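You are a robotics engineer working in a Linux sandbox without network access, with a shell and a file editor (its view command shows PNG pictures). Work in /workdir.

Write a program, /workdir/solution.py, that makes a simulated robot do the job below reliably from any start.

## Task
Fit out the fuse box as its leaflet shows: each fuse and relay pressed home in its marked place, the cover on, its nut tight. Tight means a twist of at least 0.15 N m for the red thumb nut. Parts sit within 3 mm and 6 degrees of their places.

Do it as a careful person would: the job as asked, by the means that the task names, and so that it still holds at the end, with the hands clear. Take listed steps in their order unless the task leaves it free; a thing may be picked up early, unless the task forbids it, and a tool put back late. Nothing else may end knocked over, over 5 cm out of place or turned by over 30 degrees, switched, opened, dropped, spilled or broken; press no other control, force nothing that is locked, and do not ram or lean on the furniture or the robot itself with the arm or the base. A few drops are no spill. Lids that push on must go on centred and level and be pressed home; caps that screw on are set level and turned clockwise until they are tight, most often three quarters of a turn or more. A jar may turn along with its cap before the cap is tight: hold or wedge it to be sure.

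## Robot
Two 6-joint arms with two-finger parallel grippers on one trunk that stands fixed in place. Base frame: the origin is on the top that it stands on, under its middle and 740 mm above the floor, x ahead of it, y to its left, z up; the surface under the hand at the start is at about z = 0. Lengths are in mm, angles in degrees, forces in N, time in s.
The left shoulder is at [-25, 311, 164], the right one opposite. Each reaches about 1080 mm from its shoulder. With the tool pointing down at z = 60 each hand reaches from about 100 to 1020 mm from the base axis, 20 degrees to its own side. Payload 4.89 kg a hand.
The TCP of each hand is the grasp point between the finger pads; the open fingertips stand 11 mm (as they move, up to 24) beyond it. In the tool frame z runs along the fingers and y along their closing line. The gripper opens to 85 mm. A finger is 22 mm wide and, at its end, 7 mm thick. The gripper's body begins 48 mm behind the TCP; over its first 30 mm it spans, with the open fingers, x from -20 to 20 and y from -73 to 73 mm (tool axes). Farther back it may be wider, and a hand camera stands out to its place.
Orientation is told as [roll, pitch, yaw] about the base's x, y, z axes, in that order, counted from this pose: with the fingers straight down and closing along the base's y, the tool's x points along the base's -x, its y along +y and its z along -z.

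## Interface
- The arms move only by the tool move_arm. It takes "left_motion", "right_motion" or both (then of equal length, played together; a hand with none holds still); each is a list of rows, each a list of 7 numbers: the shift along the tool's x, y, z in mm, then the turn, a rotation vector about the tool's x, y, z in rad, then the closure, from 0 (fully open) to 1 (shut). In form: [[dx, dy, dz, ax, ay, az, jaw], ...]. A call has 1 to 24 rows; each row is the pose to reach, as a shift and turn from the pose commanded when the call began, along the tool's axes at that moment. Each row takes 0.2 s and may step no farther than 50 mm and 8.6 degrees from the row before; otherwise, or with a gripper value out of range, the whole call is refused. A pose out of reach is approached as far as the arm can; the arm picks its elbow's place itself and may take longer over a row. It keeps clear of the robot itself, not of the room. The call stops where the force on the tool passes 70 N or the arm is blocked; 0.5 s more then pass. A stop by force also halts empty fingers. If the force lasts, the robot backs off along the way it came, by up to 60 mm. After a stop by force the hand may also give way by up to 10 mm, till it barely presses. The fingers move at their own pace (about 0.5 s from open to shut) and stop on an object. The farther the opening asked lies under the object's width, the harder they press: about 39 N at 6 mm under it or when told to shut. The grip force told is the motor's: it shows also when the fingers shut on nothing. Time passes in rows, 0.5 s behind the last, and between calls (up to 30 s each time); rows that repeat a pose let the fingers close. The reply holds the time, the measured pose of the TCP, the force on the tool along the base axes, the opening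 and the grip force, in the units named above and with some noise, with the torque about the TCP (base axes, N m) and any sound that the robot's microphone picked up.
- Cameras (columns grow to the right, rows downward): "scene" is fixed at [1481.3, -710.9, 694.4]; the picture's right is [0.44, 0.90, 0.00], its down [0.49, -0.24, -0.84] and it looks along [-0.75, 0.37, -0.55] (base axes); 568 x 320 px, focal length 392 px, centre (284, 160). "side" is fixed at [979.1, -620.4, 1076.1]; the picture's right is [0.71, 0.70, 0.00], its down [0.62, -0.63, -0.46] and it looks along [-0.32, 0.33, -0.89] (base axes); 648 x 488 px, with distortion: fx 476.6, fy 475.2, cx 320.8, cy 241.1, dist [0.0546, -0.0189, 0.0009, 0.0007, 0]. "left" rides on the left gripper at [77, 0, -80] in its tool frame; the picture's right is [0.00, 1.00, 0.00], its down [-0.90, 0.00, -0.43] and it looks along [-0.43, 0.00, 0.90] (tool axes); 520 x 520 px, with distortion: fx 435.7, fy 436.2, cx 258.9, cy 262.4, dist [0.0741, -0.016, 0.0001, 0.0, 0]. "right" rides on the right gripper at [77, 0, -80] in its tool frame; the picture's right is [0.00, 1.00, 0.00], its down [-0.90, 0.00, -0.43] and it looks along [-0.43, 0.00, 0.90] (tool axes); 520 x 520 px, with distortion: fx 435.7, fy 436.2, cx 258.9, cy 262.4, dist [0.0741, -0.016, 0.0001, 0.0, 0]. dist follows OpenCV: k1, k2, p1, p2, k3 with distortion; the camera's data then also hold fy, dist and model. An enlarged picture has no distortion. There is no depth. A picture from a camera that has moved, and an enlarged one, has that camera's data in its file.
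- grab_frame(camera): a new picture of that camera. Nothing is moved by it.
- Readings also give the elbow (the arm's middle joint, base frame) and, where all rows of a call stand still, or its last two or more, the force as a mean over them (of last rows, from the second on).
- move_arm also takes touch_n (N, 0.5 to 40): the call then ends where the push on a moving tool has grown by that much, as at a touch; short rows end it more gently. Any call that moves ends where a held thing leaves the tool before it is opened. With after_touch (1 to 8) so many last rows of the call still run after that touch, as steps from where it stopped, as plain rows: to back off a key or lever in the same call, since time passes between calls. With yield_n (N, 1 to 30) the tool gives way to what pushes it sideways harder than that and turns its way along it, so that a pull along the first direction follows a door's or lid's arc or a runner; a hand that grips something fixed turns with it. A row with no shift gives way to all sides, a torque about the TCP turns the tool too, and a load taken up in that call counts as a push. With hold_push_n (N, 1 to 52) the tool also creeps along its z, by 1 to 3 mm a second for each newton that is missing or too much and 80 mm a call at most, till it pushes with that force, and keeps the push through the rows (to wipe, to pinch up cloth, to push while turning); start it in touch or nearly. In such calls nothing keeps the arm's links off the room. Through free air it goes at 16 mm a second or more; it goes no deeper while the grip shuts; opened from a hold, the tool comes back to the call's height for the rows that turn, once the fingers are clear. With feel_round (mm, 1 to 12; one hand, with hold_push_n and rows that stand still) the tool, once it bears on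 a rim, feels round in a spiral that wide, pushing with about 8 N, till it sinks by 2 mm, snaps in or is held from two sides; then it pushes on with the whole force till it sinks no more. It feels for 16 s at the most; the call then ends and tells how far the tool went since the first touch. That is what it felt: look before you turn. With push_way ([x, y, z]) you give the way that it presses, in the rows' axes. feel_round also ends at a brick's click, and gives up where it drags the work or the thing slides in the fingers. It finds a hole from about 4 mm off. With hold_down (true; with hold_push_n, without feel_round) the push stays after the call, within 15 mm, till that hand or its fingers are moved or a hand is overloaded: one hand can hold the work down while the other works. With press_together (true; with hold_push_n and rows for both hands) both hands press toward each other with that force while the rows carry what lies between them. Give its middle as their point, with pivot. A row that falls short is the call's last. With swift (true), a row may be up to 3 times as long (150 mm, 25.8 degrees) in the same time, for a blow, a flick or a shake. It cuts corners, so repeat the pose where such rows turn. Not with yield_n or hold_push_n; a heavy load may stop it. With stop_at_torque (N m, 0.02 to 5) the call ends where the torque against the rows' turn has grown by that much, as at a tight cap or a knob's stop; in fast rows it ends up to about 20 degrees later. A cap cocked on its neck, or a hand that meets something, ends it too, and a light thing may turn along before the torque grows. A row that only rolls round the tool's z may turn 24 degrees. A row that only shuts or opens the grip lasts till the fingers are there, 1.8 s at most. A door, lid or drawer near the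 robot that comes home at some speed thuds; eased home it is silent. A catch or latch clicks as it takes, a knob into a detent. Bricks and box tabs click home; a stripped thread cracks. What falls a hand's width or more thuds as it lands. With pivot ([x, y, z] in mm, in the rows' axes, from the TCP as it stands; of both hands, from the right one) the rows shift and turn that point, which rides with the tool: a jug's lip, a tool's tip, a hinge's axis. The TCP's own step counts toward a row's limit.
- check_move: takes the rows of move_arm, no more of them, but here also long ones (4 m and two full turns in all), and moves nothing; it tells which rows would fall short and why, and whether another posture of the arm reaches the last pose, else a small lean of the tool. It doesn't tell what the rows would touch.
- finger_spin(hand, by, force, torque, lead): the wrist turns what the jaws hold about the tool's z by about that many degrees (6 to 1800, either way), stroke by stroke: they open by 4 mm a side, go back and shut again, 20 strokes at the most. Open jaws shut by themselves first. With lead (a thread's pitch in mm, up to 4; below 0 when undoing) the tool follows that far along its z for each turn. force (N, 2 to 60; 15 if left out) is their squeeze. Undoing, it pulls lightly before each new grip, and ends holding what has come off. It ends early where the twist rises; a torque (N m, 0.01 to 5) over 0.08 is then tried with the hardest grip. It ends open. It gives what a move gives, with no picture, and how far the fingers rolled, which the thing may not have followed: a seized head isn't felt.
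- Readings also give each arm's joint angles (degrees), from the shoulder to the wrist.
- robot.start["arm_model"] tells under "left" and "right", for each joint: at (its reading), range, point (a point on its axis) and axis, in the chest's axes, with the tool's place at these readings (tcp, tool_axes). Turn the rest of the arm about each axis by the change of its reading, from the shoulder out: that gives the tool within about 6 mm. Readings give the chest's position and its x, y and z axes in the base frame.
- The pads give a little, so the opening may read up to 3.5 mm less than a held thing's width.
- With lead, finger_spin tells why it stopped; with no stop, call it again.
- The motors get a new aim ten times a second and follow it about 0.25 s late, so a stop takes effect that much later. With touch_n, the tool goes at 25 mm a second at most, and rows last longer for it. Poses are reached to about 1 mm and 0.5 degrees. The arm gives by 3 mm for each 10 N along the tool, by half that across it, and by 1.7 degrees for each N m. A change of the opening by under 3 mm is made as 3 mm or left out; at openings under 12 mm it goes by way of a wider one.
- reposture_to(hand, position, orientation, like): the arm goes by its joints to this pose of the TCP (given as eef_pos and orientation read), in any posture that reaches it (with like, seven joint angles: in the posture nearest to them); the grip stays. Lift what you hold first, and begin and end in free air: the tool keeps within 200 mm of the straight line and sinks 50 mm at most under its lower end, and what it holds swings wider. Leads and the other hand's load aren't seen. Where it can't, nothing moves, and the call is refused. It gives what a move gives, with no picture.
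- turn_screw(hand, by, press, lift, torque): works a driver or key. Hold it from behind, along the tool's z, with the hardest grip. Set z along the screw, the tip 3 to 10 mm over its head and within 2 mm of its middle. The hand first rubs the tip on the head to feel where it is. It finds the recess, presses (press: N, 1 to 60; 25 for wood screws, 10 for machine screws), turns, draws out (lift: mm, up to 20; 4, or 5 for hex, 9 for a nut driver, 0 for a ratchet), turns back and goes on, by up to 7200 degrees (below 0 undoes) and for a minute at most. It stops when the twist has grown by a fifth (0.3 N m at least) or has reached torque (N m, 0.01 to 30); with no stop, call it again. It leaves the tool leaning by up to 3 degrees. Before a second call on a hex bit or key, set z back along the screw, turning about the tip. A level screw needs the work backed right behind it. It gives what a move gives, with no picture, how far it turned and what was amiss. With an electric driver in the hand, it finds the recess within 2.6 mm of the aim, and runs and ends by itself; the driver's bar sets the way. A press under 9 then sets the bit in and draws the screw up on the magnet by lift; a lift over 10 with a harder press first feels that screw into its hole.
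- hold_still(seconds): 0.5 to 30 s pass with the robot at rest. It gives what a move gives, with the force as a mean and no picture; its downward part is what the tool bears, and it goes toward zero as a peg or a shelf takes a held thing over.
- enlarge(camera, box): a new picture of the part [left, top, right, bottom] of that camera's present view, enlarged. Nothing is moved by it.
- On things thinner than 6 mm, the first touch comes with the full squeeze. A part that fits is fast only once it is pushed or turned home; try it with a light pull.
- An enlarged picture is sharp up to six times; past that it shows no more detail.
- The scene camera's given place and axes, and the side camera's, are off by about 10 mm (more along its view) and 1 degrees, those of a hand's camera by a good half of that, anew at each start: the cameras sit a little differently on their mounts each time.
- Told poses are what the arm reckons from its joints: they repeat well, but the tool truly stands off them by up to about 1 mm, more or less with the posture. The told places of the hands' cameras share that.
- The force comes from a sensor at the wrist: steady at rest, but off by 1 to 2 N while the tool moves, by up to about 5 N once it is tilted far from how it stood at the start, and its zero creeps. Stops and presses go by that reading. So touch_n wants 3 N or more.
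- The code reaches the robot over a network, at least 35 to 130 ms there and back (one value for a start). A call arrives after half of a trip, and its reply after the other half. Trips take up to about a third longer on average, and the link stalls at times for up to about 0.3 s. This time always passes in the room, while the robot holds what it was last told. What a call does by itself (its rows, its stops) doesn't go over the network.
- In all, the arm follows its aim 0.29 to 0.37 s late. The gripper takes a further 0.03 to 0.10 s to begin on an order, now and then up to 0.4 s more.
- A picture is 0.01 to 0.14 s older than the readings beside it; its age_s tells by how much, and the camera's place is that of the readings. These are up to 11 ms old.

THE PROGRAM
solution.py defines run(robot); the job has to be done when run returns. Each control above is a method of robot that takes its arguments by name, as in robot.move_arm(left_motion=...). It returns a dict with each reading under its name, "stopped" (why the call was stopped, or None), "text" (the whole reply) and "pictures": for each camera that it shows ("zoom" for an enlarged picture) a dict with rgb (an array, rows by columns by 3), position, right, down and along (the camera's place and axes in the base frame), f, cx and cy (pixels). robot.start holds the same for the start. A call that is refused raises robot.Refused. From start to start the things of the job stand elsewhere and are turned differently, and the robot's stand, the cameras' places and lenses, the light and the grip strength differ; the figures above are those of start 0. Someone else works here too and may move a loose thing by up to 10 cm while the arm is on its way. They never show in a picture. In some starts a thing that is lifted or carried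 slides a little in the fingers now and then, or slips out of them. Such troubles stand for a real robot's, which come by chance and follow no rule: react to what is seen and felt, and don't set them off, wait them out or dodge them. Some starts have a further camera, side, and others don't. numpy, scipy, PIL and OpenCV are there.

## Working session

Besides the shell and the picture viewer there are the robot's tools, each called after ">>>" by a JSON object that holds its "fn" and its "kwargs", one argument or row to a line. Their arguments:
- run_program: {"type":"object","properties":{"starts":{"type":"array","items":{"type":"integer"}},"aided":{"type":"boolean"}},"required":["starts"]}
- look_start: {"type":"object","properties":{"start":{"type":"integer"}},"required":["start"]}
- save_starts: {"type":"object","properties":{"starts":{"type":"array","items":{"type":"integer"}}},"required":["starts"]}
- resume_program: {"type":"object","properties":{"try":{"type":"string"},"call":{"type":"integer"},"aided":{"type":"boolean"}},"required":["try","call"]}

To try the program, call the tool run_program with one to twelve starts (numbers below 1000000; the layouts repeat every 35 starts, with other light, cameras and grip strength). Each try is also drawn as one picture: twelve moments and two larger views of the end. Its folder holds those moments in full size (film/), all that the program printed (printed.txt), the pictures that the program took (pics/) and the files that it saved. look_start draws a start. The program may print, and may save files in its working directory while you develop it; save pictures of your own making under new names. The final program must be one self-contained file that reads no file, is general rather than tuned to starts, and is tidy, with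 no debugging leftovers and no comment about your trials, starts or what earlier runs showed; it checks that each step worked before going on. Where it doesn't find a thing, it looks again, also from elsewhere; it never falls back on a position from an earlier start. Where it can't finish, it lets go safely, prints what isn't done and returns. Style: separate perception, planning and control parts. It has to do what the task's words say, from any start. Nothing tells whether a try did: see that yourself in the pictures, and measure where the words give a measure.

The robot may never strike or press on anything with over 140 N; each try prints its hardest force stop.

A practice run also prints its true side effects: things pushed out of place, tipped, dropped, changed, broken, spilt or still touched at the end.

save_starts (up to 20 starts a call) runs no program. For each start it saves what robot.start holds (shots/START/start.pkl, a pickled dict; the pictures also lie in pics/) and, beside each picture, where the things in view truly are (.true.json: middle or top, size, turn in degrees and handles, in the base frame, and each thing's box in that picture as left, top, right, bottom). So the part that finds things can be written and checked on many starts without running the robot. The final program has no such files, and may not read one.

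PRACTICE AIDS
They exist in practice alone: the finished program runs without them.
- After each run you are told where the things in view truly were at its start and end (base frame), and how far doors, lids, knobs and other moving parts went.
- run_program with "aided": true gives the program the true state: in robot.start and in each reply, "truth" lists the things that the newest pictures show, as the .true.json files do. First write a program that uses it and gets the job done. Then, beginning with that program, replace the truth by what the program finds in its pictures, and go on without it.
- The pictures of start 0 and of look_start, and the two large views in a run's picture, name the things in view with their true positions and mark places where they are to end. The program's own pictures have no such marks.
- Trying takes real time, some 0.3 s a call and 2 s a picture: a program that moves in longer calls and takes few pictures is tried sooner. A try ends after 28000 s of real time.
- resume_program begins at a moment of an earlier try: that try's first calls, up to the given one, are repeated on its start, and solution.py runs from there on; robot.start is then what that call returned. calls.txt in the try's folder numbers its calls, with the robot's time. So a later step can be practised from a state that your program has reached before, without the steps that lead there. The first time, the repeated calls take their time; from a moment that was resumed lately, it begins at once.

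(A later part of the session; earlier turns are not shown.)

```bash
cd /workdir && cat src/d_fitting.py src/f_bench.py
```

```text
# ======================================================================
# Perception: fitting shapes to pictures
# ======================================================================

# Shares of red, green and blue in the things' colours under white light, and how much gloss can wash each one out.
HUES = {"yellow": ((0.50, 0.42, 0.08), 0.45), "orange": ((0.58, 0.32, 0.10), 0.35), "red": ((0.66, 0.18, 0.16), 0.45),
        "green": ((0.19, 0.55, 0.26), 0.5), "blue": ((0.16, 0.29, 0.55), 0.5), "grey": ((0.335, 0.335, 0.33), 0),
        "wood": ((0.415, 0.342, 0.243), 0), "floor": ((0.51, 0.30, 0.19), 0)}


def ramp(values, zero, one):
    return np.clip((values - zero) / (one - zero), 0, 1)


@lru_cache(12)
def balanced(view):
    """The picture in units of the block's grey."""
    return cv2.GaussianBlur((view.rgb / view.camera.white).astype(np.float32), (0, 0), 0.7) + 0.04


@lru_cache(9)
def hue_shares(view):
    """For each hue, the share that it has in each pixel. Overexposed channels count as brighter than they read."""
    colours = balanced(view) * (1 + 0.1 * ramp(np.float32(view.rgb), 246, 255))
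    tints, fits = colours / colours.sum(-1, keepdims=True) - 1 / 3, []
    for hue, gloss in HUES.values():
        full = np.float32(hue) - 1 / 3
        strength = np.clip(tints @ full / (full @ full), 1 - gloss, 1 + gloss / 4)
        fits.append(np.exp(-np.square(tints - strength[..., None] * full).sum(-1) / (2 * 0.032 ** 2)))
    return dict(zip(HUES, np.array(fits) / (np.sum(fits, axis=0) + 1e-8)))


@lru_cache(30)
def likeness(view, stuff):
    """How much each pixel looks like that stuff, from 0 to 1."""
    colours, shares = balanced(view), hue_shares(view)
    light = colours.mean(-1)
    warmth = (colours[..., 0] - colours[..., 2]) / (3 * light)
    plain = shares["grey"] + shares["wood"]
    if stuff == "tinted":
        return plain * ramp(warmth, 0.15, 0.09)
    if stuff == "wood":
        redness = (colours[..., 0] - colours[..., 1]) / np.maximum(colours[..., 1] - colours[..., 2], 0.01)
        return (plain + shares["floor"]) * ramp(warmth, 0.06, 0.1) * ramp(redness, 1.3, 1.0) * ramp(light, 0.4, 0.6)
    if stuff in shares:
        return shares[stuff] * ramp(light, 0.2, 0.45)
    if stuff == "dark":
        return plain * ramp(warmth, 0.19, 0.11) * ramp(light, 0.95, 0.7)
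    return plain * ramp(warmth, 0.12, 0.05) * (ramp(light, 0.75, 1.1) if stuff == "pale" else 1)


@lru_cache(30)
def unhidden(view):
    """1 where the picture shows the room, 0 where it shows the fingers, their load or nothing."""
    mask = view.filled.astype(np.uint8)
    for solid in view.hand:
        corners = apply(solid.frame, lattice(*[(-half - 1, half + 1) for half in solid.half]))
        cv2.fillConvexPoly(mask, cv2.convexHull(np.int32(np.clip(view.project(corners), -9999, 9999))), 0)
    return mask.astype(np.float32)


@lru_cache(14)
def layers(view, stuffs, blur):
    """Two images to probe: tones that step at edges; the stuffs' likeness, the visible area and the roughness."""
    red, green, blue = np.log(balanced(view)).transpose(2, 0, 1)
    gain = 5.0 if "tinted" in stuffs else 1.5
    tones = np.dstack([(red + green + blue) / 3, gain * (red - blue), gain * (green - (red + blue) / 2)])
    tones = cv2.GaussianBlur(np.float32(tones), (0, 0), blur)
    slope = 2 * blur * np.hypot(*norm(np.gradient(tones, axis=(0, 1)), axis=-1))
    marks = np.dstack([likeness(view, stuffs[0]), likeness(view, stuffs[-1]), unhidden(view), slope / (slope + 0.15)])
    return tones, cv2.GaussianBlur(np.float32(marks), (0, 0), blur)


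def probe(image, pixels):
    return cv2.remap(image, np.float32(pixels), None, cv2.INTER_LINEAR, borderValue=0)


Sighting = namedtuple("Sighting", "frame rating")


class Fit:
    """Rates poses of a shape by how well its faces and edges agree with some pictures."""

    def __init__(self, shape, views, others=()):
        self.shape, self.views, self.others = shape, views, list(others)
        self.in_sight = [(1, 1)] * len(views)

    def note_hidden(self, frame):
        """Leaves out the samples that other solids hide while the shape is near this pose."""
        own = [solid for solid in self.shape.at(frame) if solid.stuff not in ("tinted", None)]
        solids = Solids(self.others + own)
        self.in_sight = [[solids.first_hit(view.pose()[:3, 3], apply(frame, samples[:, 0]), 0.7) >= 1
                          for samples in (self.shape.rims, self.shape.faces)] for view in self.views]

    def rate(self, frames, reach):
        """A rating up to about 2.5 for each pose; edges are felt over `reach` mm."""
        if len(frames) > 400:
            return piecewise(lambda piece: self.rate(piece, reach), frames, 400)
        sums = sum(self.tally(frames, reach, view, *sight) for view, sight in zip(self.views, self.in_sight))
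        body, second, rough, outside, edges = sums[0::2] / (sums[1::2] + 3)
        return np.sqrt(body) * (0.3 + 2.0 * edges) + 0.4 * second - 0.7 * outside - 0.6 * rough

    def tally(self, frames, reach, view, rim_sight, face_sight):
        shape, eye = self.shape, view.pose()
        local = np.float32(inv(eye) @ frames)
        eyes = np.float32(apply(inv(frames), eye[None, :3, 3])[:, 0])
        span = max(1.0, reach * view.scale(shape.middle_at(frames[0])))
        tones, marks = layers(view, tuple(shape.stuffs), 2 ** round(np.log2(0.5 * span)))

        def pixels(points):
            spots = apply(local, points)
            return spots[..., :2] / np.maximum(spots[..., 2:], 1) * np.float32(view.focal) + np.float32(view.centre)

        def facing(points, normals):
            return np.float32(eyes @ normals.T > np.sum(points * normals, -1))

        points, normals = shape.faces.transpose(1, 0, 2)
        seen = probe(marks, pixels(points))
        upward = np.maximum(frames[:, 2, :3] @ normals.T, 0)
        weights = facing(points, normals) * face_sight * seen[..., 2] * (0.25 + 0.75 * upward)
        terms = [(seen[..., index], weights * (shape.face_stuff == index)) for index in (0, 1)]
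        terms.append((seen[..., 3], terms[0][1]))

        points, first, second = shape.rims.transpose(1, 0, 2)
        middles = pixels(points)
        along = pixels(points + np.cross(first, second)) - middles
        across = along[..., ::-1] * np.float32((-span, span)) / (norm(along, axis=-1, keepdims=True) + 1e-6)
        first_seen, second_seen = facing(points, first), facing(points, second)
        outline = first_seen - second_seen
        across *= np.where(outline == 0, np.float32(1), outline)[..., None]
        beyond = probe(marks, middles + across)
        step = norm(probe(tones, middles + across) - probe(tones, middles - across), axis=-1)
        weights = rim_sight * (beyond[..., 2] > 0.9)
        terms.append((np.where(shape.rim_stuff == 0, beyond[..., 0], beyond[..., 1]), weights * abs(outline)))
        terms.append((step / (step + 0.3), weights * (abs(outline) + 0.5 * first_seen * second_seen)))
        return np.array([total for values, weights in terms for total in ((values * weights).sum(1), weights.sum(1))])

    def refine(self, frame, freedoms, reach, finest):
        """The best pose near `frame`. Each freedom is a shift and a turn, of a likely size."""
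        random = np.random.default_rng(0)
        count = len(freedoms)
        pivot = self.shape.middle_at(frame)

        def moved(amounts):
            steps = amounts @ freedoms
            return pose(pivot + steps[..., :3], turn(steps[..., 3:])) @ pose(-pivot) @ frame

        mean, scatter = np.zeros(count), np.eye(count)
        for number, width in enumerate(np.geomspace(reach, finest, 5 + count)):
            if number % 3 == 0:
                self.note_hidden(moved(mean))
            trials = random.multivariate_normal(mean, scatter, 30 * count + 10)
            best = trials[np.argsort(-self.rate(moved(trials), width))[:3 * count + 3]]
            mean = best.mean(0)
            scatter = 0.3 * scatter + 0.7 * np.cov(best.T).reshape(count, count) + np.eye(count) * (0.1 * width / reach) ** 2
        return Sighting(moved(mean), float(self.rate(moved(mean)[None], finest)[0]))


class AssemblyFit(Fit):
    """Rates poses of the block together with the parts that are home in it."""

    def __init__(self, parts, views, others=()):
        super().__init__(BLOCK, views, others)
        self.members = [(Fit(BLOCK, views), pose())] + [(Fit(part.shape, views), part.seat) for part in parts]

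    def note_hidden(self, frame):
        for fit, seat in self.members:
            fit.others = self.others + [solid for other, place in self.members if other is not fit
                                        for solid in other.shape.at(frame @ place) if solid.stuff != "tinted"]
            fit.note_hidden(frame @ seat)

    def ratings(self, frames, reach):
        return np.array([fit.rate(frames @ seat, reach) for fit, seat in self.members])

    def rate(self, frames, reach):
        return self.ratings(frames, reach).mean(0)


def sliding(shift, angle):
    """The freedoms of a thing on a level top."""
    return np.diag([shift, shift, 0, 0, 0, angle])[[0, 1, 5]]


def floating(shift, angle):
    return np.diag([shift] * 3 + [angle] * 3)
# ======================================================================
# Perception: what is known about the bench
# ======================================================================


class Bench:
    """Where everything is believed to be."""

    def __init__(self):
        self.fixtures = {}            # the poses of the "block" and the "stand"
        self.scenery = []             # solids of things that have no part in the job
        self.outline = None           # of the table's top
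        self.places = {}              # poses of the parts that lie about, by name
        self.seated = []              # parts that are home
        self.doubted = set()          # fixtures that may not be where they are believed to be

    def loose_solids(self, without=None):
        return [solid for part in PARTS if part is not without and part.name in self.places
                for solid in part.shape.at(self.places[part.name])]

    def block_solids(self, without=None):
        block = self.fixtures["block"]
        return BLOCK.at(block) + [solid for part in self.seated if part is not without
                                  for solid in part.shape.at(block @ part.seat) if solid.stuff != "neutral"]

    def solids(self, without=None):
        """Everything that is in the way, but for one part."""
        stand = STAND.at(self.fixtures["stand"]) if "stand" in self.fixtures else []
        block = self.block_solids(without) if "block" in self.fixtures else []
        return [TABLE] + self.scenery + stand + block + self.loose_solids(without)
```

```bash
cd /workdir && cat src/e_finding.py
```

```text
# ======================================================================
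# Perception: finding the things
# ======================================================================


def learn_white(camera, matches):
    """Takes the bare deck beside the block's slots as the camera's neutral grey."""
    spots = lattice([-20, -12, 12, 20], [-4, 10, 20, 30], [DECK_TOP])
    readings = [probe(match.view.rgb, match.view.project(apply(match.frame, spots))[None])[0] for match in matches]
    readings = np.concatenate(readings).astype(float)
    camera.white = np.median(readings[readings.min(1) > 0], axis=0)


def locate_pattern(matches):
    """The flat pose of a slot pattern that was matched in one or more pictures."""
    model = np.concatenate([match.points for match in matches])
    seen = np.concatenate([match.view.on_level(match.pixels, match.points[0, 2]) for match in matches])[:, :2]
    yaw = yaw_of(align(model, seen)[0])
    return flat_pose(*(seen - apply(flat_pose(0, 0, yaw), model)[:, :2]).mean(0), yaw)


def drift(match, frame):
    """How far the matched slots are from where a pose of their pattern would put them."""
    return norm(apply(locate_pattern([match]), match.points) - apply(frame, match.points), axis=1).mean()


def match_pads(views):
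    """Finds the open hand's pads, whose edges stay put in all the pictures."""
    edges = np.mean([layers(view, ("neutral",), 0.5)[1][..., 3] for view in views], axis=0)
    points = np.linspace(PAD_EDGES[:, 0], PAD_EDGES[:, 1], 10).reshape(-1, 3)
    points = np.r_[points, points * (1, -1, 1)]
    view, shift = views[0], np.zeros(3)
    for blur, step in ((2.5, 1.0), (1.2, 0.4), (0.5, 0.12)):
        shifts = shift + step * lattice(*[np.arange(-5, 6)] * 3)
        pixels = view.project(apply(view.tool, points + shifts[:, None]))
        inside = np.all(abs(pixels - view.size / 2) < view.size / 2 - 6, axis=-1)
        best = np.argmax(np.sum(probe(cv2.GaussianBlur(edges, (0, 0), blur), pixels) * inside, axis=1) / inside.sum(1))
        shift = shifts[best]
    return Match(view, view.tool, points[::6], pixels[best, ::6])


def find_block(views, camera):
    """Finds the block by its slots, and with them the camera's mounting error and its grey."""
    matches = [match for match in (match_pattern(view, BLOCK_SLOTS) for view in views)
               if match and len(match.points) >= 14]
    if len(matches) < 2:
        return None
    frame = calibrate(camera, matches)
    matches = matches_near(views, BLOCK_SLOTS, frame, 8)
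    if len(matches) < 3:
        return None
    learn_white(camera, matches)
    calibrate(camera, matches)
    return calibrate(camera, matches, match_pads(views))


def refind_block(views, frame, seated):
    """Finds the block, with the parts that are home in it, in the wider surroundings of its last pose; None if it isn't there."""
    def matches(trial):
        return matches_near(views, pattern, trial, 3)

    def slot_count(trial):
        return sum(len(match.points) for match in matches(trial))

    pattern, whole = free_slots(seated), AssemblyFit(seated, views)
    trials = [frame] + [match.frame for match in (match_pattern(view, pattern) for view in views) if match]
    if len(pattern.points) < 12:
        steps = lattice(np.arange(-120, 121, 12), np.arange(-120, 121, 12), [0], np.arange(-30, 31, 10))
        frames = pose(frame[:3, 3] + steps[:, :3], turn(steps[:, 3:] * Z) @ frame[:3, :3])
        trials += [whole.refine(trial, sliding(5, 4), 6.0, 1.5).frame for trial in frames[np.argsort(-whole.rate(frames, 7.0))[:3]]]
    best = max((whole.refine(trial, sliding(1.5, 0.8), 2.0, 0.6) for trial in trials),
               key=lambda sighting: sighting.rating + 0.02 * slot_count(sighting.frame))
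    if slot_count(best.frame) >= 10:
        return locate_pattern(matches(best.frame))
    return best.frame if seated and best.rating > 0.3 else None


def free_slots(seated):
    """The pattern of the block's slots that no part covers."""
    covering = Solids(part.shape.at(part.seat)[0] for part in seated)
    return BLOCK_SLOTS._replace(points=BLOCK_SLOTS.points[covering.distance(BLOCK_SLOTS.points) > 1])


def slots_in_sight(view, pattern, frame, solids):
    """How many of a pattern's slots a picture should show plainly."""
    points, eye = apply(frame, pattern.points), view.pose()[:3, 3]
    ends = pattern.length / 2 * frame[:3, :3] @ turn(Z, pattern.direction) @ X
    plain = unit(eye - points)[:, 2] > 0.55
    for spots in (points - 1.3 * ends, points + 1.3 * ends):
        plain &= look_up(view, unhidden(view), spots)[1] & (Solids(solids).first_hit(eye, spots + Z) >= 1)
    return plain.sum()


def look_up(view, image, points):
    """An image's values at any number of points, and whether the fingers leave those in sight."""
    values, sight = (piecewise(lambda pixels: probe(layer, pixels[None])[0], view.project(points), 30000)
                     for layer in (image, unhidden(view)))
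    return values, sight > 0.9


def find_stand(views):
    """Finds the stand by its row of slots; its two pockets tell which way round and how far along."""
    def pocket_darkness(frame):
        depths = []
        for pocket in STAND_POCKETS:
            spots = apply(frame, pocket + np.array([[0, 0, 0], [22, 0, 0], [-20, 0, 0], [0, 24, 0], [0, -24, 0]]))
            looks = [look_up(view, balanced(view)[..., 0], spots) for view in views]
            seen = [1 - values[0] / np.median(values[1:]) for values, sight in looks if sight.all()]
            depths.append(np.clip(np.median(seen), 0, 0.35) if seen else 0)
        return sum(depths)

    matches = [match for match in (match_pattern(view, STAND_SLOTS) for view in views) if match]
    if not matches:
        return None
    row = max(matches, key=lambda match: len(match.points)).frame
    flipped = row @ flat_pose(2 * STAND_SLOTS.points[0, 0], 0, 180)
    frame = max((way @ flat_pose(0, shift, 0) for way in (row, flipped) for shift in (0, -40, 40)), key=pocket_darkness)
    matches = matches_near(views, STAND_SLOTS, frame, 3)
    return locate_pattern(matches) if matches and pocket_darkness(frame) > 0.2 else None


def refind_stand(views, frame):
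    """The stand's pose; its last one holds unless another one explains more slots. None if it isn't seen."""
    trials = [matches_near(views, STAND_SLOTS, trial, 3) for trial in (frame, find_stand(views)) if trial is not None]
    best = max(trials, key=lambda matches: sum(len(match.points) for match in matches))
    return locate_pattern(best) if best else None


def intrusion(shape, frame, solids):
    """How deep the shape's body would reach into other solids or the table."""
    points = apply(frame, shape.faces[shape.face_stuff == 0, 0])
    return -min(solids.distance(points).min(), points[:, 2].min())


class TableMap:
    """A plan of the table: where bare wood was seen, and where only other things were."""
    STEP = 4.0

    def __init__(self, views, region):
        self.views, self.corner = views, np.array(region[0], float)
        xs, ys = (np.arange(low, high, self.STEP) for low, high in zip(*region))
        self.places, self.size = lattice(xs, ys, [0]), (len(xs), len(ys))
        looks = [look_up(view, likeness(view, "wood"), self.places) for view in views]
        self.wood, self.sight = np.array([values > 0.5 for values, _ in looks]), np.array([sight for _, sight in looks])
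        self.votes = (self.wood & self.sight).sum(0)
        self.bare = self.opened(self.votes > 0.45 * self.sight.sum(0), 2)
        paper = [np.prod(look_up(view, likeness(view, "neutral"), self.places), axis=0) > 0.5 for view in views]
        self.paper = np.any(paper, axis=0)

    def opened(self, mask, width):
        return cv2.morphologyEx(np.uint8(mask).reshape(self.size), cv2.MORPH_OPEN, np.ones((width, width))).ravel() > 0

    def patches(self, mask, least_area):
        count, labels = cv2.connectedComponents(np.uint8(mask).reshape(self.size))
        patches = [np.flatnonzero(labels == index) for index in range(1, count)]
        return [patch for patch in patches if len(patch) * self.STEP ** 2 > least_area]

    def outline(self):
        """The table's edges. To the left, where the leaflets hide it, it goes on past the other arm."""
        wood = np.float32(self.places[np.concatenate(self.patches(self.opened(self.bare, 7), 6000)), :2])
        return cv2.convexHull(cv2.boxPoints(cv2.minAreaRect(np.r_[wood, wood + np.float32((0, 600))])))

    def easels(self, known, reader):
        """The leaflets: rectangles that show no wood, with wood along their visible edges. They face their reader."""
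        taken, depth = Solids(known).distance(self.places) < 0, depth_within(self.outline(), self.places)
        covered = self.paper & ~self.bare & ~taken & (depth > 0)
        free = taken | (self.bare & ~self.paper & (self.votes > 1)) | (depth < -40)
        half = EASEL.body.half[:2]
        inner = lattice(cells(half[0], 30), cells(half[1], 30), [0])
        rim, _, _ = np.array([sample for sample in surface_samples(EASEL.body, 20)[0] if sample[0, 2] > 0.5]).transpose(1, 0, 2)
        outward = np.c_[np.trunc(rim[:, :2] / (half - 1)), np.zeros(len(rim))]

        def rate(trials, reach):
            frames = np.float32(pose(trials * (1, 1, 0), turn(trials[:, 2:] * Z)))

            def values(mask, points):
                cell = (apply(frames, np.float32(points))[..., :2] - np.float32(self.corner)) / self.STEP
                return probe(np.float32(mask).reshape(self.size), cell[..., ::-1])
            return (np.sum(values(covered, rim - reach * outward) * values(self.bare, rim + reach * outward), axis=1)
                    - values(free, inner).sum(1))

        found, (low, high) = [], (self.places.min(0), self.places.max(0))
        coarse = lattice(np.arange(low[0], high[0], 20), np.arange(low[1], high[1] + 150, 20), np.arange(0, 180, 10))
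        while len(found) < 3:
            ratings = piecewise(lambda trials: rate(trials, 16), coarse, 2000)
            options = []
            for trial in coarse[np.argsort(-ratings)[:6]]:
                for reach in (10, 6, 4):
                    trials = trial + lattice(*[np.arange(-3, 4)] * 3) * reach * (0.6, 0.6, 0.15)
                    rated = rate(trials, reach)
                    trial = trials[rated > rated.max() - 0.3].mean(0)
                options.append((rated.max(), *trial))
            rating, *trial = max(options)
            if rating < 9:
                break
            ways = [flat_pose(*trial) @ flat_pose(0, 0, way) for way in (0, 180)]
            found.append(max(ways, key=lambda way: (way[:3, 3] - reader) @ way[:3, 1]))
            footprint = Solids(EASEL.at(found[-1])[:1]).distance(self.places) < 1
            free, covered = free | footprint, covered & ~footprint
        return found

    def clutter(self, known):
        """A box round each large thing on the table that is not among the known solids and can't be the cover.
        What looks like paper is taken to be as tall as a leaflet."""
        solids, strange = Solids(known), np.zeros(len(self.places), bool)
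        open_table = (depth_within(self.outline(), self.places) > 10) & ~self.bare
        for view, sight in zip(self.views, self.sight):
            sight = sight & open_table & (look_up(view, view.rgb[..., 1], self.places)[0] < 245)
            strange[sight] |= solids.first_hit(view.pose()[:3, 3], self.places[sight], -6.0) >= 1
        boxes = []
        for patch in self.patches(self.opened(strange, 5), 2500):
            middle, size, yaw = cv2.minAreaRect(np.float32(self.places[patch, :2]))
            papery = self.paper[patch].mean() > 0.6
            if not papery or max(size) > 230:
                half = np.array([*size, 270 if papery else 60]) / 2
                boxes.append(Solid(flat_pose(*middle, yaw, half[2]), half, None, False))
        return boxes


def depth_within(outline, places):
    """How far inside a convex outline each place is."""
    corners = outline[:, 0]
    inward = unit(np.roll(corners, -1, axis=0) - corners)[:, ::-1] * (-1, 1)
    return np.min(places[:, :2] @ inward.T - np.sum(corners * inward, axis=1), axis=1)


def likely_spots(part, views, supports, region, count):
    """Places in a region where the pictures show a patch of the part's colour."""
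    xs, ys = (np.arange(low, high, 4.0) for low, high in zip(*region))
    places = lattice(xs, ys, [0])
    levels = supports.height(places)
    places[:, 2] = levels + {"fuse": 9, "relay": 26, "nut": 14, "cover": 65}[part.kind]
    values, sight = np.array([look_up(view, likeness(view, part.shape.body.stuff), places) for view in views]).swapaxes(0, 1)
    shown = np.float32((values * sight).sum(0) / (sight.sum(0) + 0.3)).reshape(len(xs), len(ys))
    patches = cv2.blur(shown, (5, 5)) - 0.8 * cv2.blur(shown, (15, 15))
    peaks = np.flatnonzero((patches == cv2.dilate(patches, np.ones((7, 7)))).ravel() & (patches.ravel() > 0.1) & (levels < 85))
    return places[peaks[np.argsort(-patches.ravel()[peaks])[:count]]]


def resting_poses(part, place, levels):
    """Poses in which the part could rest with its body over `place`, in one group for each way of resting."""
    for level in levels:
        for axes, height in RESTS[part.kind] + [(np.eye(3), height) for height in FITTED.get((part.kind, level), ())]:
            rest = pose((*-(axes @ part.shape.middle)[:2], level + height), axes)
            upright = abs(axes[2, 2]) > 0.9
            yaws = [0] if upright and part.kind == "nut" else np.arange(0, 180 if upright else 360, 15)
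            trials = lattice(place[0] + np.array([-6, -2, 2, 6]), place[1] + np.array([-6, -2, 2, 6]), [0], yaws)
            yield pose(trials[:, :3], turn(trials[:, 3:] * Z)) @ rest


def best_views(views, point, count, blockers):
    """The views that show a point largest."""
    def size(view):
        pixel = view.project(point[None])
        clear = blockers.first_hit(view.pose()[:3, 3], point[None] + 8 * Z, 1.0)[0] >= 1
        inside = np.all(abs(pixel - view.size / 2) < view.size / 2 - 12 * view.scale(point))
        return view.scale(point) * clear * inside * probe(unhidden(view), pixel[None])[0, 0]
    sizes = np.array([size(view) for view in views])
    return [views[index] for index in np.argsort(-sizes)[:count] if sizes[index] > 0]


def fit_part(part, views, place, others):
    """The part's best pose near a place, whichever way it rests there."""
    solids = Solids(others)
    views = best_views(views, place, 4, solids)
    if not views:
        return None
    ring = place + lattice([-9, 0, 9], [-9, 0, 9], [0])
    levels = {level for level in np.round(solids.height(ring)) if level < 85}
    fit = Fit(part.shape, views[:3], others)
    rough = []
    for frames in resting_poses(part, place, levels):
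        ratings = fit.rate(frames, 3.0)
        if intrusion(part.shape, frames[ratings.argmax()], solids) < 6:
            rough.append(Sighting(frames[ratings.argmax()], ratings.max()))
    rough.sort(key=lambda sighting: -sighting.rating)
    fit = Fit(part.shape, views, others)
    fine = [fit.refine(frame, sliding(2.5, 7), 2.5, 0.8) for frame, rating in rough[:3]
            if rating > max(0.3, rough[0].rating - 0.3)]
    if not fine:
        return None
    level = max(fine, key=lambda sighting: sighting.rating)
    if len(views) < 2 or part.kind == "cover":
        return level
    tilted = fit.refine(level.frame, floating(2.0, 7), 2.0, 0.8)
    best = tilted if tilted.rating > level.rating + 0.08 else level
    return best if intrusion(part.shape, best.frame, solids) < 3 else None


def sightings_of(part, views, bench, region):
    """Poses in a region that could be the part's, the likeliest first."""
    others = bench.solids()[1:]
    places = likely_spots(part, views, Solids(others), region, 5)
    sightings = [fit_part(part, views, place, others) for place in places[depth_within(bench.outline, places) > -12]]
    return sorted(filter(None, sightings), key=lambda sighting: -sighting.rating)


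def find_parts(parts, views, bench, region):
    """Sightings of the parts in a region, by name. A thing counts as the part that it looks most like."""
    candidates = [(part, sighting) for part in parts for sighting in sightings_of(part, views, bench, region)
                  if sighting.rating > least_rating(part)]
    found, taken = {}, []
    for part, sighting in sorted(candidates, key=lambda candidate: -candidate[1].rating):
        if part.name not in found and intrusion(part.shape, sighting.frame, Solids(taken)) < 3:
            found[part.name] = sighting
            taken += part.shape.at(sighting.frame)
    return found


def least_rating(part):
    return 0.5 if part.shape.body.stuff == "dark" else 0.75


def refit_part(part, frame, view, others):
    """The pose of a resting part in a close picture, starting from where it was thought to be."""
    fit = Fit(part.shape, [view], others)
    upright = abs(frame[2, 2]) > 0.9
    angle = {"nut": 0 if upright else 6, "cover": 1.5}.get(part.kind, 5)
    return fit.refine(frame, sliding(2.0, angle), 2.5, 0.6)


def is_home(part, seat, views, others):
    """Whether the pictures show the part in its seat."""
    fit = Fit(part.shape, views, others)
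    return fit.refine(seat, sliding(0.5, 1), 1.2, 0.8).rating > least_rating(part) - 0.25
```

```bash
cd /workdir && cat src/g_routes.py src/h_grasps.py
```

```text
# ======================================================================
# Planning: the arm, the room it needs, and routes
# ======================================================================

SHOULDER = np.array([60.0, -420.0, 164.0])
UPPER_ARM, FOREARM, SIDE_STEP, WRIST_STEP, HAND_LENGTH = 425.0, 392.0, 134.0, 100.0, 242.0
FULL_STRETCH = 811.0              # from the shoulder to the wrist, with the elbow still a little bent
ROW_SHIFT, ROW_TURN = 36.0, 7.5   # the longest steps of a route
PASSING_ROOM = 13.0               # clearance kept while travelling


class Posture:
    """The right arm's posture, elbow up, for a stack of tool poses."""

    def __init__(self, tools):
        wrist = tools[:, :3, 3] - HAND_LENGTH * tools[:, :3, 2] - SHOULDER
        radius = np.maximum(norm(wrist[:, :2], axis=1), SIDE_STEP)
        swing = np.degrees(np.arctan2(wrist[:, 1], wrist[:, 0]) - np.arcsin(SIDE_STEP / radius))
        self.plane = pose(SHOULDER, turn(swing[:, None] * Z))
        local = inv(self.plane) @ tools
        pitch, bend, roll = Rotation.from_matrix(local[:, :3, :3] @ DOWNWARD).as_euler("YXZ", degrees=True).T
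        self.angles = np.c_[swing, pitch, bend, roll]
        link = turn(pitch[:, None] * Y)
        self.wrist = pose((local[:, :3, 3] - HAND_LENGTH * local[:, :3, 2] - WRIST_STEP * link[:, :, 0]) * (1, 0, 1), link)
        self.stretch = norm(self.wrist[:, :3, 3], axis=1)
        self.possible = ((self.stretch < FULL_STRETCH) & (radius > 280) & (abs(pitch) < 75)
                         & (bend > -50) & (bend < 72) & (abs(roll) < 170))

    @staticmethod
    def tool_axes(angles):
        return turn(angles[:, :1] * Z) @ Rotation.from_euler("YXZ", angles[:, 1:], degrees=True).as_matrix() @ DOWNWARD

    def links(self):
        """Boxes round the upper arm, the forearm and the wrist; each frame is a stack."""
        place, stretch = self.wrist[:, :3, 3], np.minimum(self.stretch, FULL_STRETCH)
        slope = np.arctan2(place[:, 2], place[:, 0]) + np.arccos(
            np.clip((UPPER_ARM ** 2 + stretch ** 2 - FOREARM ** 2) / (2 * UPPER_ARM * stretch), -1, 1))
        upper = pose(axes=turn(-np.degrees(slope)[:, None] * Y))
        elbow = UPPER_ARM * upper[:, :3, 0]
        along = unit(place - elbow)
        fore = pose(elbow, np.stack([along, np.broadcast_to(Y, along.shape), np.cross(along, Y)], -1))
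        boxes = [(upper, box((0, UPPER_ARM + 55), (70, 200), around(0, 115))),
                 (fore, box((-55, FOREARM + 42), (-55, 70), around(0, 92))),
                 (self.wrist, box((-62, 60), (70, SIDE_STEP + 44), around(0, 88)))]
        return [solid._replace(frame=self.plane @ frame @ solid.frame) for frame, solid in boxes]


def hand_solids(gap):
    """Boxes round the whole hand in the tool's frame, its bulkier parts with room to spare."""
    tip = fingertip(gap)
    knee = np.array([0, np.interp(gap, [0, 40, 85], [55.5, 60.5, 62]), -64 - 0.28 * gap])
    reach = np.array([0, gap / 2 + 25.5, tip - 51]) - knee
    link = box(around(0, 34), around(0, 15), (-6, norm(reach) + 6))
    link = link._replace(frame=pose(knee, turn(X, -np.degrees(np.arctan2(reach[1], reach[2])))) @ link.frame)
    return finger_solids(gap) + [
        link, link._replace(frame=flat_pose(0, 0, 180) @ link.frame),               # outer links
        box(around(0, 34), around(0, 2 * knee[1]), (-94, knee[2])),                 # their drivers
        box(around(0, 41), around(0, gap + 26), (-80, tip - 42)),                   # inner links
        box(around(0, 80), around(0, 84), (-108, -75)),                             # palm
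        box((35, 106), around(0, 44), (-122, -74)),                                 # camera
        box((-72, -35), around(0, 50), (-124, -74)),                                # counterweight
        box(around(0, 88), around(0, 54), (-310, -108)), box(around(0, 54), around(0, 88), (-310, -108))]


def separation(frames, first_half, second_half):
    """Gaps between pairs of boxes (separating axes); `frames` place the second box in the first one's frame."""
    axes, place, size = frames[:, :3, :3], frames[:, :3, 3], abs(frames[:, :3, :3])
    first = abs(place) - first_half - np.einsum("nij,nj->ni", size, second_half)
    second = abs(np.einsum("ni,nij->nj", place, axes)) - second_half - np.einsum("ni,nij->nj", first_half, size)
    a, b = [1, 2, 0], [2, 0, 1]
    edges = (abs(place[:, b, None] * axes[:, a] - place[:, a, None] * axes[:, b])
             - first_half[:, a, None] * size[:, b] - first_half[:, b, None] * size[:, a]
             - second_half[:, None, a] * size[:, :, b] - second_half[:, None, b] * size[:, :, a])
    edges = np.where(size < 0.999, edges / np.sqrt(np.maximum(1 - size ** 2, 1e-6)), -np.inf)
    return np.max([first.max(1), second.max(1), edges.max((1, 2))], axis=0)


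class Room:
    """Tells how much room the arm has among some solids, and finds routes between them."""

    def __init__(self, solids):
        self.solids = Solids(solids)

    def gaps(self, movers, enough):
        """For boxes whose frames are stacks: the least gap in each pose, and how crowded it is in all."""
        count = len(movers[0].frame)
        least, crowding = np.full(count, enough), np.zeros(count)
        for mover in movers:
            centres = apply(self.solids.inverse, mover.frame[:, :3, 3])
            rough = norm(np.maximum(abs(centres) - self.solids.half, 0), axis=-1) - norm(mover.half)
            solid, index = np.nonzero(rough < enough)
            gaps = separation(self.solids.inverse[solid] @ mover.frame[index], self.solids.half[solid, 0],
                              np.broadcast_to(mover.half, (len(index), 3)))
            np.minimum.at(least, index, gaps)
            np.add.at(crowding, index, np.square(np.maximum(1 - gaps / enough, 0)))
        return least, crowding

    def clearance(self, tools, gap, load=(), enough=8.0):
        """The least gap (very low where the arm can't take the pose) and a cost of being cramped, for each pose."""
        posture = Posture(tools)
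        least, crowding = self.gaps(carried(tools, hand_solids(gap) + list(load)) + posture.links(), enough)
        return np.where(posture.possible, least, -99.0), crowding + np.square(np.maximum(posture.stretch - 780, 0) / 25)

    def way_out(self, tool, gap, load):
        """The nearest pose, turned as the tool is, from which there is room to travel; None if there is none."""
        ways = lattice([-1, 0, 1], [-1, 0, 1], [0, 1])
        shifts = np.concatenate([length * ways for length in (20, 45, 80)])
        shifts = shifts[np.argsort(norm(shifts * (1, 1, 0.5), axis=1), kind="stable")]
        sweeps = pose(np.linspace(0, 1, 7)[:, None, None] * shifts).reshape(-1, 4, 4) @ tool
        gaps = self.clearance(sweeps, gap, load, PASSING_ROOM + 2)[0].reshape(7, -1)
        usable = (gaps[-1] >= PASSING_ROOM + 2) & (gaps[1:].min(0) >= np.minimum(gaps[0], 3) - 0.5)
        return pose(shifts[usable.argmax()]) @ tool if usable.any() else None

    def route(self, start, end, gap, load=()):
        """Legs from one tool pose to another: out, up, across, down and in, as low as is safe. None if there is no way."""
        def room_on(leg):
            steady = np.all(abs(np.diff(Posture(leg).angles, axis=0)) < 30)
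            return self.clearance(leg, gap, load, PASSING_ROOM)[0] if steady else np.array([-99])

        direct = glide(start, end, 3)
        if max(difference(start, end)) < 20 and room_on(direct).min() > min(room_on(direct[[0, 0]]).min() - 0.5, 1.5):
            return [glide(start, end)]
        leave, arrive = self.way_out(start, gap, load), self.way_out(end, gap, load)
        if leave is None or arrive is None:
            return None
        for detour, level in itertools.product((None, 0, -90), np.arange(min(leave[2, 3], arrive[2, 3]), 420, 30.0)):
            first, last = (within_reach(raised(tool, max(level - tool[2, 3], 0))) for tool in (leave, arrive))
            corners = [first, last]
            if detour is not None:
                corners = [first, pose(detour * Y) @ first, pose(detour * Y) @ last, last]
                corners.insert(2, tool_pose((*(corners[1] + corners[2])[:2, 3] / 2, level + 40), (0, 0, 0)))
            corners = [leave] + [within_reach(corner) for corner in corners] + [arrive]
            if all(room_on(glide(a, b, 2)).min() >= PASSING_ROOM for a, b in zip(corners, corners[1:])):
                corners = [start] + corners + [end]
                return [glide(a, b) for a, b in zip(corners, corners[1:]) if max(difference(a, b)) > 0.1]
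        return None


def within_reach(tool):
    """The pose, drawn back toward the shoulder as far as it has to be."""
    for _ in range(40):
        posture = Posture(tool[None])
        if posture.stretch[0] < FULL_STRETCH:
            break
        tool = pose((FULL_STRETCH - 4 - posture.stretch[0]) * posture.plane[0, :3, 0]) @ tool
    return tool


def glide(start, end, least=1):
    """Poses from start to end, the TCP on a straight line and the wrist's joints turning evenly."""
    first, last = Posture(np.array([start, end])).angles
    count = max(norm(end[:3, 3] - start[:3, 3]) / ROW_SHIFT, least)
    while True:
        shares = np.linspace(0, 1, int(np.ceil(count)) + 1)[:, None]
        axes = Rotation.from_matrix(Posture.tool_axes(first + shares * (last - first)))
        steepest = np.degrees((axes[:-1].inv() * axes[1:]).magnitude().max())
        if steepest <= ROW_TURN:
            return pose(start[:3, 3] + shares * (end - start)[:3, 3], axes.as_matrix())
        count = np.ceil(count) * steepest / ROW_TURN


def look_poses(room, point, distance, gap, load):
    """Tool poses from which the hand camera has a free view of a point, the roomiest first."""
    angles = lattice([-25, 0, 25], [-35, -20, 0, 20], np.arange(-180, 180, 30))
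    axes = Rotation.from_euler("YXZ", angles[:, [1, 0, 2]], degrees=True).as_matrix() @ DOWNWARD
    eyes = point - distance * axes @ CAMERA_AXIS
    tools = pose(eyes - axes @ CAMERA_PLACE, axes)
    least, crowding = room.clearance(tools, gap, load, 30.0)
    steepness = -(axes @ CAMERA_AXIS)[:, 2]
    usable = (least > PASSING_ROOM + 3) & (steepness > 0.65) & (room.solids.first_hit(eyes, np.tile(point + 10 * Z, (len(eyes), 1))) > 0.94)
    return tools[usable], eyes[usable], (crowding + 3 * (1 - steepness))[usable]


def wrist_travel(tool, tools):
    """How far the wrist's joints turn between one pose and each of some others, in degrees."""
    return abs(Posture(tools).angles - Posture(tool[None]).angles).max(1)
# ======================================================================
# Planning: grasps, and where to take a part next
# ======================================================================

PAD_WIDTH, PAD_LENGTH = 22.0, 38.0
PLAY = 7.5                        # how much wider than a part the fingers open
PICK_HOVER = 60.0                 # height over a grasp from which the part gets a last look
SEAT, UPRIGHT, FLAT = 0, 1, 2     # kinds of goal, best first: home, ready to be taken from above, or merely in the open
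SLOT_DROP = 2.5                   # a fuse may be let go this far over its rest in the stand

# A part's place in a fixture's frame, the height to come from, the tool's greatest lean, and whether it is one of the stand's slots.
Goal = namedtuple("Goal", "rank fixture place hover lean in_slot", defaults=[False])


class Hold(namedtuple("Hold", "part tool width")):
    """A way to hold a part: the tool's pose in the part's frame, and the width between the pads."""

    def load(self):
        return self.part.shape.at(inv(self.tool))


def grasps(part, frame):
    """Tool poses that pinch the part's body, with the widths between the pads and the grips' qualities."""
    body = part.shape.at(frame)[0]
    axes, centre = body.frame[:3, :3], body.frame[:3, 3]
    normals = [turn(Z, angle) @ X for angle in np.arange(0, 360, 15 if body.round else 90)]
    trials = lattice(np.arange(-45, 46, 7.5), [1.8, 4, 6.5, 9], np.arange(-18, 19, 1.5))
    lean, rise, shift = np.radians(trials[:, :1]), trials[:, 1:2], trials[:, 2:]
    tools, widths, qualities = [], [], []
    for normal in normals + [Z, -Z] * (part.kind == "nut"):
        closing = axes @ normal
        if abs(closing[2]) > 0.6:
            continue
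        up = Z if normal[2] == 0 else X
        across = np.cross(up, normal)
        width = 2 * (body.half[0] if body.round and normal[2] == 0 else abs(body.half @ normal))
        breadth = 3.0 if body.round and normal[2] == 0 else abs(body.half @ across)
        face = lattice(cells(breadth, 1.0), cells(body.half @ up, 1.0)) @ np.array([across, up]) @ axes.T
        down = unit(closing * closing[2] - Z)
        sideways = np.cross(closing, down)
        z, x = np.cos(lean) * down + np.sin(lean) * sideways, np.cos(lean) * sideways - np.sin(lean) * down
        tips = shift * sideways + ((face @ down).max() + 0.5 - rise - abs(np.sin(lean)) * PAD_WIDTH / 2) * down
        depth, aside = (np.sum(tips * way, axis=1, keepdims=True) - way @ face.T for way in (z, x))
        touched = (depth > 0) & (depth < PAD_LENGTH) & (abs(aside) < PAD_WIDTH / 2)
        area = touched.sum(1)
        offset = abs(touched @ (face @ sideways)) / np.maximum(area, 1)
        if body.round and normal[2] == 0:
            offset += abs(np.where(lean == 0, shift, 0)[:, 0]) / 2
        good = (area > 28) & (offset < (0.4 if body.round else 7.0))
        places = centre + tips - fingertip(width) * z
        tools.append(pose(places, np.stack([x, np.broadcast_to(closing, x.shape), z], -1))[good])
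        widths.append(np.full(good.sum(), width))
        qualities.append((np.log(np.minimum(area / len(face), 0.5) + 0.01) - 0.15 * offset - 0.5 * lean[:, 0] ** 2)[good])
    return np.concatenate(tools), np.concatenate(widths), np.concatenate(qualities)


def goals(part):
    """Every place to which the part may be taken."""
    flips = [flat_pose(0, 0, yaw) for yaw in (0, 180)]
    turns = [flat_pose(0, 0, yaw) for yaw in np.arange(0, 360, 30)]
    open_top = [pose((x, y, STAND_TOP)) for x, y in ((-25, -95), (-25, 0), (-25, 92))]
    if part.kind == "cover":
        return ([Goal(SEAT, "block", part.seat @ flip, 98, 47) for flip in flips]
                + [Goal(UPRIGHT, "stand", flat_pose(0, y, 90, STAND_TOP) @ flip, 40, 47) for y in (-25, 0) for flip in flips])
    if part.kind == "nut":
        return ([Goal(SEAT, "block", part.seat @ way, 45, 4) for way in turns]
                + [Goal(UPRIGHT, "stand", spot @ way, 40, 70) for spot in open_top for way in turns])
    lying = [Goal(FLAT, "stand", spot @ flat_pose(0, 10, 90, height) @ pose(axes=axes) @ flip, 40, 50)
             for spot in open_top for axes, height in RESTS[part.kind][:1] for flip in flips]
    if part.kind == "fuse":
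        upright = [Goal(UPRIGHT, "stand", pose(slot, turn(Z, 90)) @ flip, 48, 70, True)
                   for slot in STAND_SLOTS.points for flip in flips]
    else:
        upright = [Goal(UPRIGHT, "stand", raised(spot, 11) @ way, 40, 70) for spot in open_top for way in turns[::3]]
    return [Goal(SEAT, "block", part.seat @ flip, 52, 25) for flip in flips] + upright + lying


class Planner:
    """Chooses grasps and goals for one part among the things on the bench."""

    def __init__(self, bench, part):
        self.bench, self.part = bench, part
        self.room = Room(bench.solids(part))

    def costs_at(self, tools, widths, hover, slack=0.0):
        """The cost of going down to each pose from above with the fingers round the part; infinite if it can't be done."""
        costs = np.zeros(len(tools))
        for height, shut in ((0, False), (0, True), (hover / 2, False), (hover, False)):
            for width in np.unique(widths):
                chosen = np.flatnonzero((widths == width) & np.isfinite(costs))
                if len(chosen):
                    least, crowding = self.room.clearance(raised(tools[chosen], height), width if shut else width + PLAY)
                    costs[chosen] += np.where(least + slack > (0.8 if height == 0 else 2.0), 0 if shut else crowding / 4, np.inf)
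        return costs

    def costs_of_goal(self, goal, holds, widths):
        """The cost of reaching a goal with each hold (the tool's pose in the part's frame)."""
        frame = self.bench.fixtures[goal.fixture] @ goal.place
        costs = np.full(len(holds), np.inf)
        if goal.rank != SEAT and not self.is_free(frame):
            return costs
        tools = raised(frame, SLOT_DROP * goal.in_slot) @ holds
        lean = angle_between(tools[:, :3, 2], -Z)
        chosen = lean < goal.lean
        if goal.rank == SEAT and self.part.kind == "nut":
            chosen &= (norm(holds[:, :2, 3], axis=1) < 1.5) & (abs(Posture(tools).angles[:, 3] - 45) < 55)     # room to spin
        if chosen.any():
            costs[chosen] = self.costs_at(tools[chosen], widths[chosen], goal.hover)
        costs += 3 * np.maximum(0.6 + (tools[:, :3, :3] @ CAMERA_AXIS)[:, 2], 0)          # a flat view shows little
        costs += ramp(depth_within(self.bench.outline, frame[None, :3, 3])[0], 160, 60)     # what slips near the edge may be lost
        if goal.rank == SEAT:
            costs += lean / 20 + (2.0 * abs(holds[:, 1, 1]) if self.part.kind in ("fuse", "relay") else 0)
        return costs

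    def cost_of_goal(self, goal, hold):
        return self.costs_of_goal(goal, hold.tool[None], np.array([hold.width]))[0]

    def can_grasp(self, hold):
        grasp = self.bench.places[self.part.name] @ hold.tool
        return np.isfinite(self.costs_at(grasp[None], np.array([hold.width]), PICK_HOVER, 1.8)[0])

    def is_free(self, frame):
        """Whether the part, put down there, is well clear of the other loose parts."""
        others = Room(self.bench.loose_solids(self.part))
        return others.gaps(self.part.shape.at(frame[None]), 22.0)[0][0] >= 22

    def hover_over(self, goal, hold):
        return raised(self.bench.fixtures[goal.fixture] @ goal.place @ hold.tool, goal.hover)

    def can_carry(self, tool, hold, goal):
        return self.room.route(tool, self.hover_over(goal, hold), hold.width, hold.load()) is not None

    def choose_grasp(self, tool, ranks, shunned=()):
        """The best grasp for the best kind of goal that can be reached; None if there is none."""
        frame = self.bench.places[self.part.name]
        tools, widths, qualities = grasps(self.part, frame)
        costs = self.costs_at(tools, widths, PICK_HOVER) - qualities + wrist_travel(tool, tools) / 200
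        for failed in shunned:
            costs += 1.5 * (angle_between(tools[:, :3, :3].swapaxes(1, 2), failed[:3, :3].T).max(1) < 12)
        order = np.argsort(costs)[:np.isfinite(costs).sum()]
        tools, widths, costs = tools[order], widths[order], costs[order]
        holds = inv(frame) @ tools
        for rank in ranks if len(tools) else ():
            options = [goal for goal in goals(self.part) if goal.rank == rank]
            totals = np.array([costs + self.costs_of_goal(goal, holds, widths) for goal in options]).reshape(-1, len(tools))
            for best in np.argsort(totals, axis=None)[:min(np.isfinite(totals).sum(), 12)]:
                goal, index = options[best // len(tools)], best % len(tools)
                hold = Hold(self.part, holds[index], widths[index])
                if self.can_carry(raised(tools[index], PICK_HOVER), hold, goal):
                    return hold
        return None

    def choose_goal(self, tool, hold, ranks):
        """The best goal for a part that is in the hand."""
        options = [goal for goal in goals(self.part) if goal.rank in ranks]
        costs = np.array([100 * goal.rank + self.cost_of_goal(goal, hold) for goal in options])
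        costs += [wrist_travel(tool, self.hover_over(goal, hold)[None])[0] / 200 for goal in options]
        likely = [options[index] for index in np.argsort(costs)[:min(np.isfinite(costs).sum(), 12)]]
        return next((goal for goal in likely if self.can_carry(tool, hold, goal)), None)

    def choose_slide(self):
        """The shift over the table that best frees a part for a grasp; None if there is none."""
        frame, shape = self.bench.places[self.part.name], self.part.shape
        if self.part.kind == "fuse" and frame[2, 2] > 0.7:
            return None
        shifts = np.array([length * turn(Z, angle) @ X for length in (6, 12, 18, 26, 38, 55, 80, 120) for angle in np.arange(0, 360, 22.5)])
        ends = shape.middle_at(frame) + shifts
        sweeps = pose(np.linspace(0, 1, 9)[:, None, None] * shifts + 1.5 * Z).reshape(-1, 4, 4) @ frame
        gaps = self.room.gaps(shape.at(sweeps), 1.0)[0].reshape(9, -1)
        underneath = self.room.solids.height(np.r_[ends, shape.middle_at(frame)[None]])
        usable = ((gaps.min(0) >= gaps[0] - 0.3) & (depth_within(self.bench.outline, ends) > 12)
                  & (abs(underneath[:-1] - underneath[-1]) < 6))
        tools, widths, qualities = grasps(self.part, frame)
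        sample = np.argsort(-qualities)[:len(tools) // 2:max(len(tools) // 120, 1)]
        shifts = shifts[usable]
        trials = (pose(shifts)[:, None] @ tools[sample]).reshape(-1, 4, 4)
        costs = self.costs_at(trials, np.tile(widths[sample], len(shifts)), PICK_HOVER).reshape(-1, len(sample))
        costs = np.sort(costs - qualities[sample], axis=1)[:, min(3, len(sample) - 1)] + norm(shifts, axis=1) / 60
        for index in np.argsort(costs)[:min(np.isfinite(costs).sum(), 10)]:
            tool = self.pressing_pose(frame, shifts[index])
            if tool is not None:
                return tool, shifts[index]
        return None

    def pressing_pose(self, frame, shift):
        """The tool's pose with its shut fingertips on top of the part, such that it can move by `shift`."""
        body = self.part.shape.at(frame)[0]
        top = body.frame[:3, 3] + Z * min(body.half / np.maximum(abs(body.frame[2, :3]), 1e-6))
        angles = lattice(np.arange(-45, 31, 15), np.arange(-30, 46, 15), np.arange(-180, 180, 30))
        axes = Rotation.from_euler("YXZ", angles, degrees=True).as_matrix() @ DOWNWARD
        corners = lattice([-PAD_WIDTH / 2, PAD_WIDTH / 2], [-7, 7], [fingertip(0)]) @ axes.swapaxes(1, 2)
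        lowest = corners[..., 2:] < corners[..., 2:].min(1, keepdims=True) + 0.1
        tools = pose(top - (corners * lowest).sum(1) / lowest.sum(1), axes)
        costs = angle_between(axes[:, :, 2], -Z) / 20
        for offset in (0 * shift, shift / 2, shift, PICK_HOVER * Z, shift + PICK_HOVER * Z):
            least, crowding = self.room.clearance(pose(offset) @ tools, 0.0)
            costs += np.where(least > 2, crowding, np.inf)
        return tools[costs.argmin()] if np.isfinite(costs.min()) else None
```

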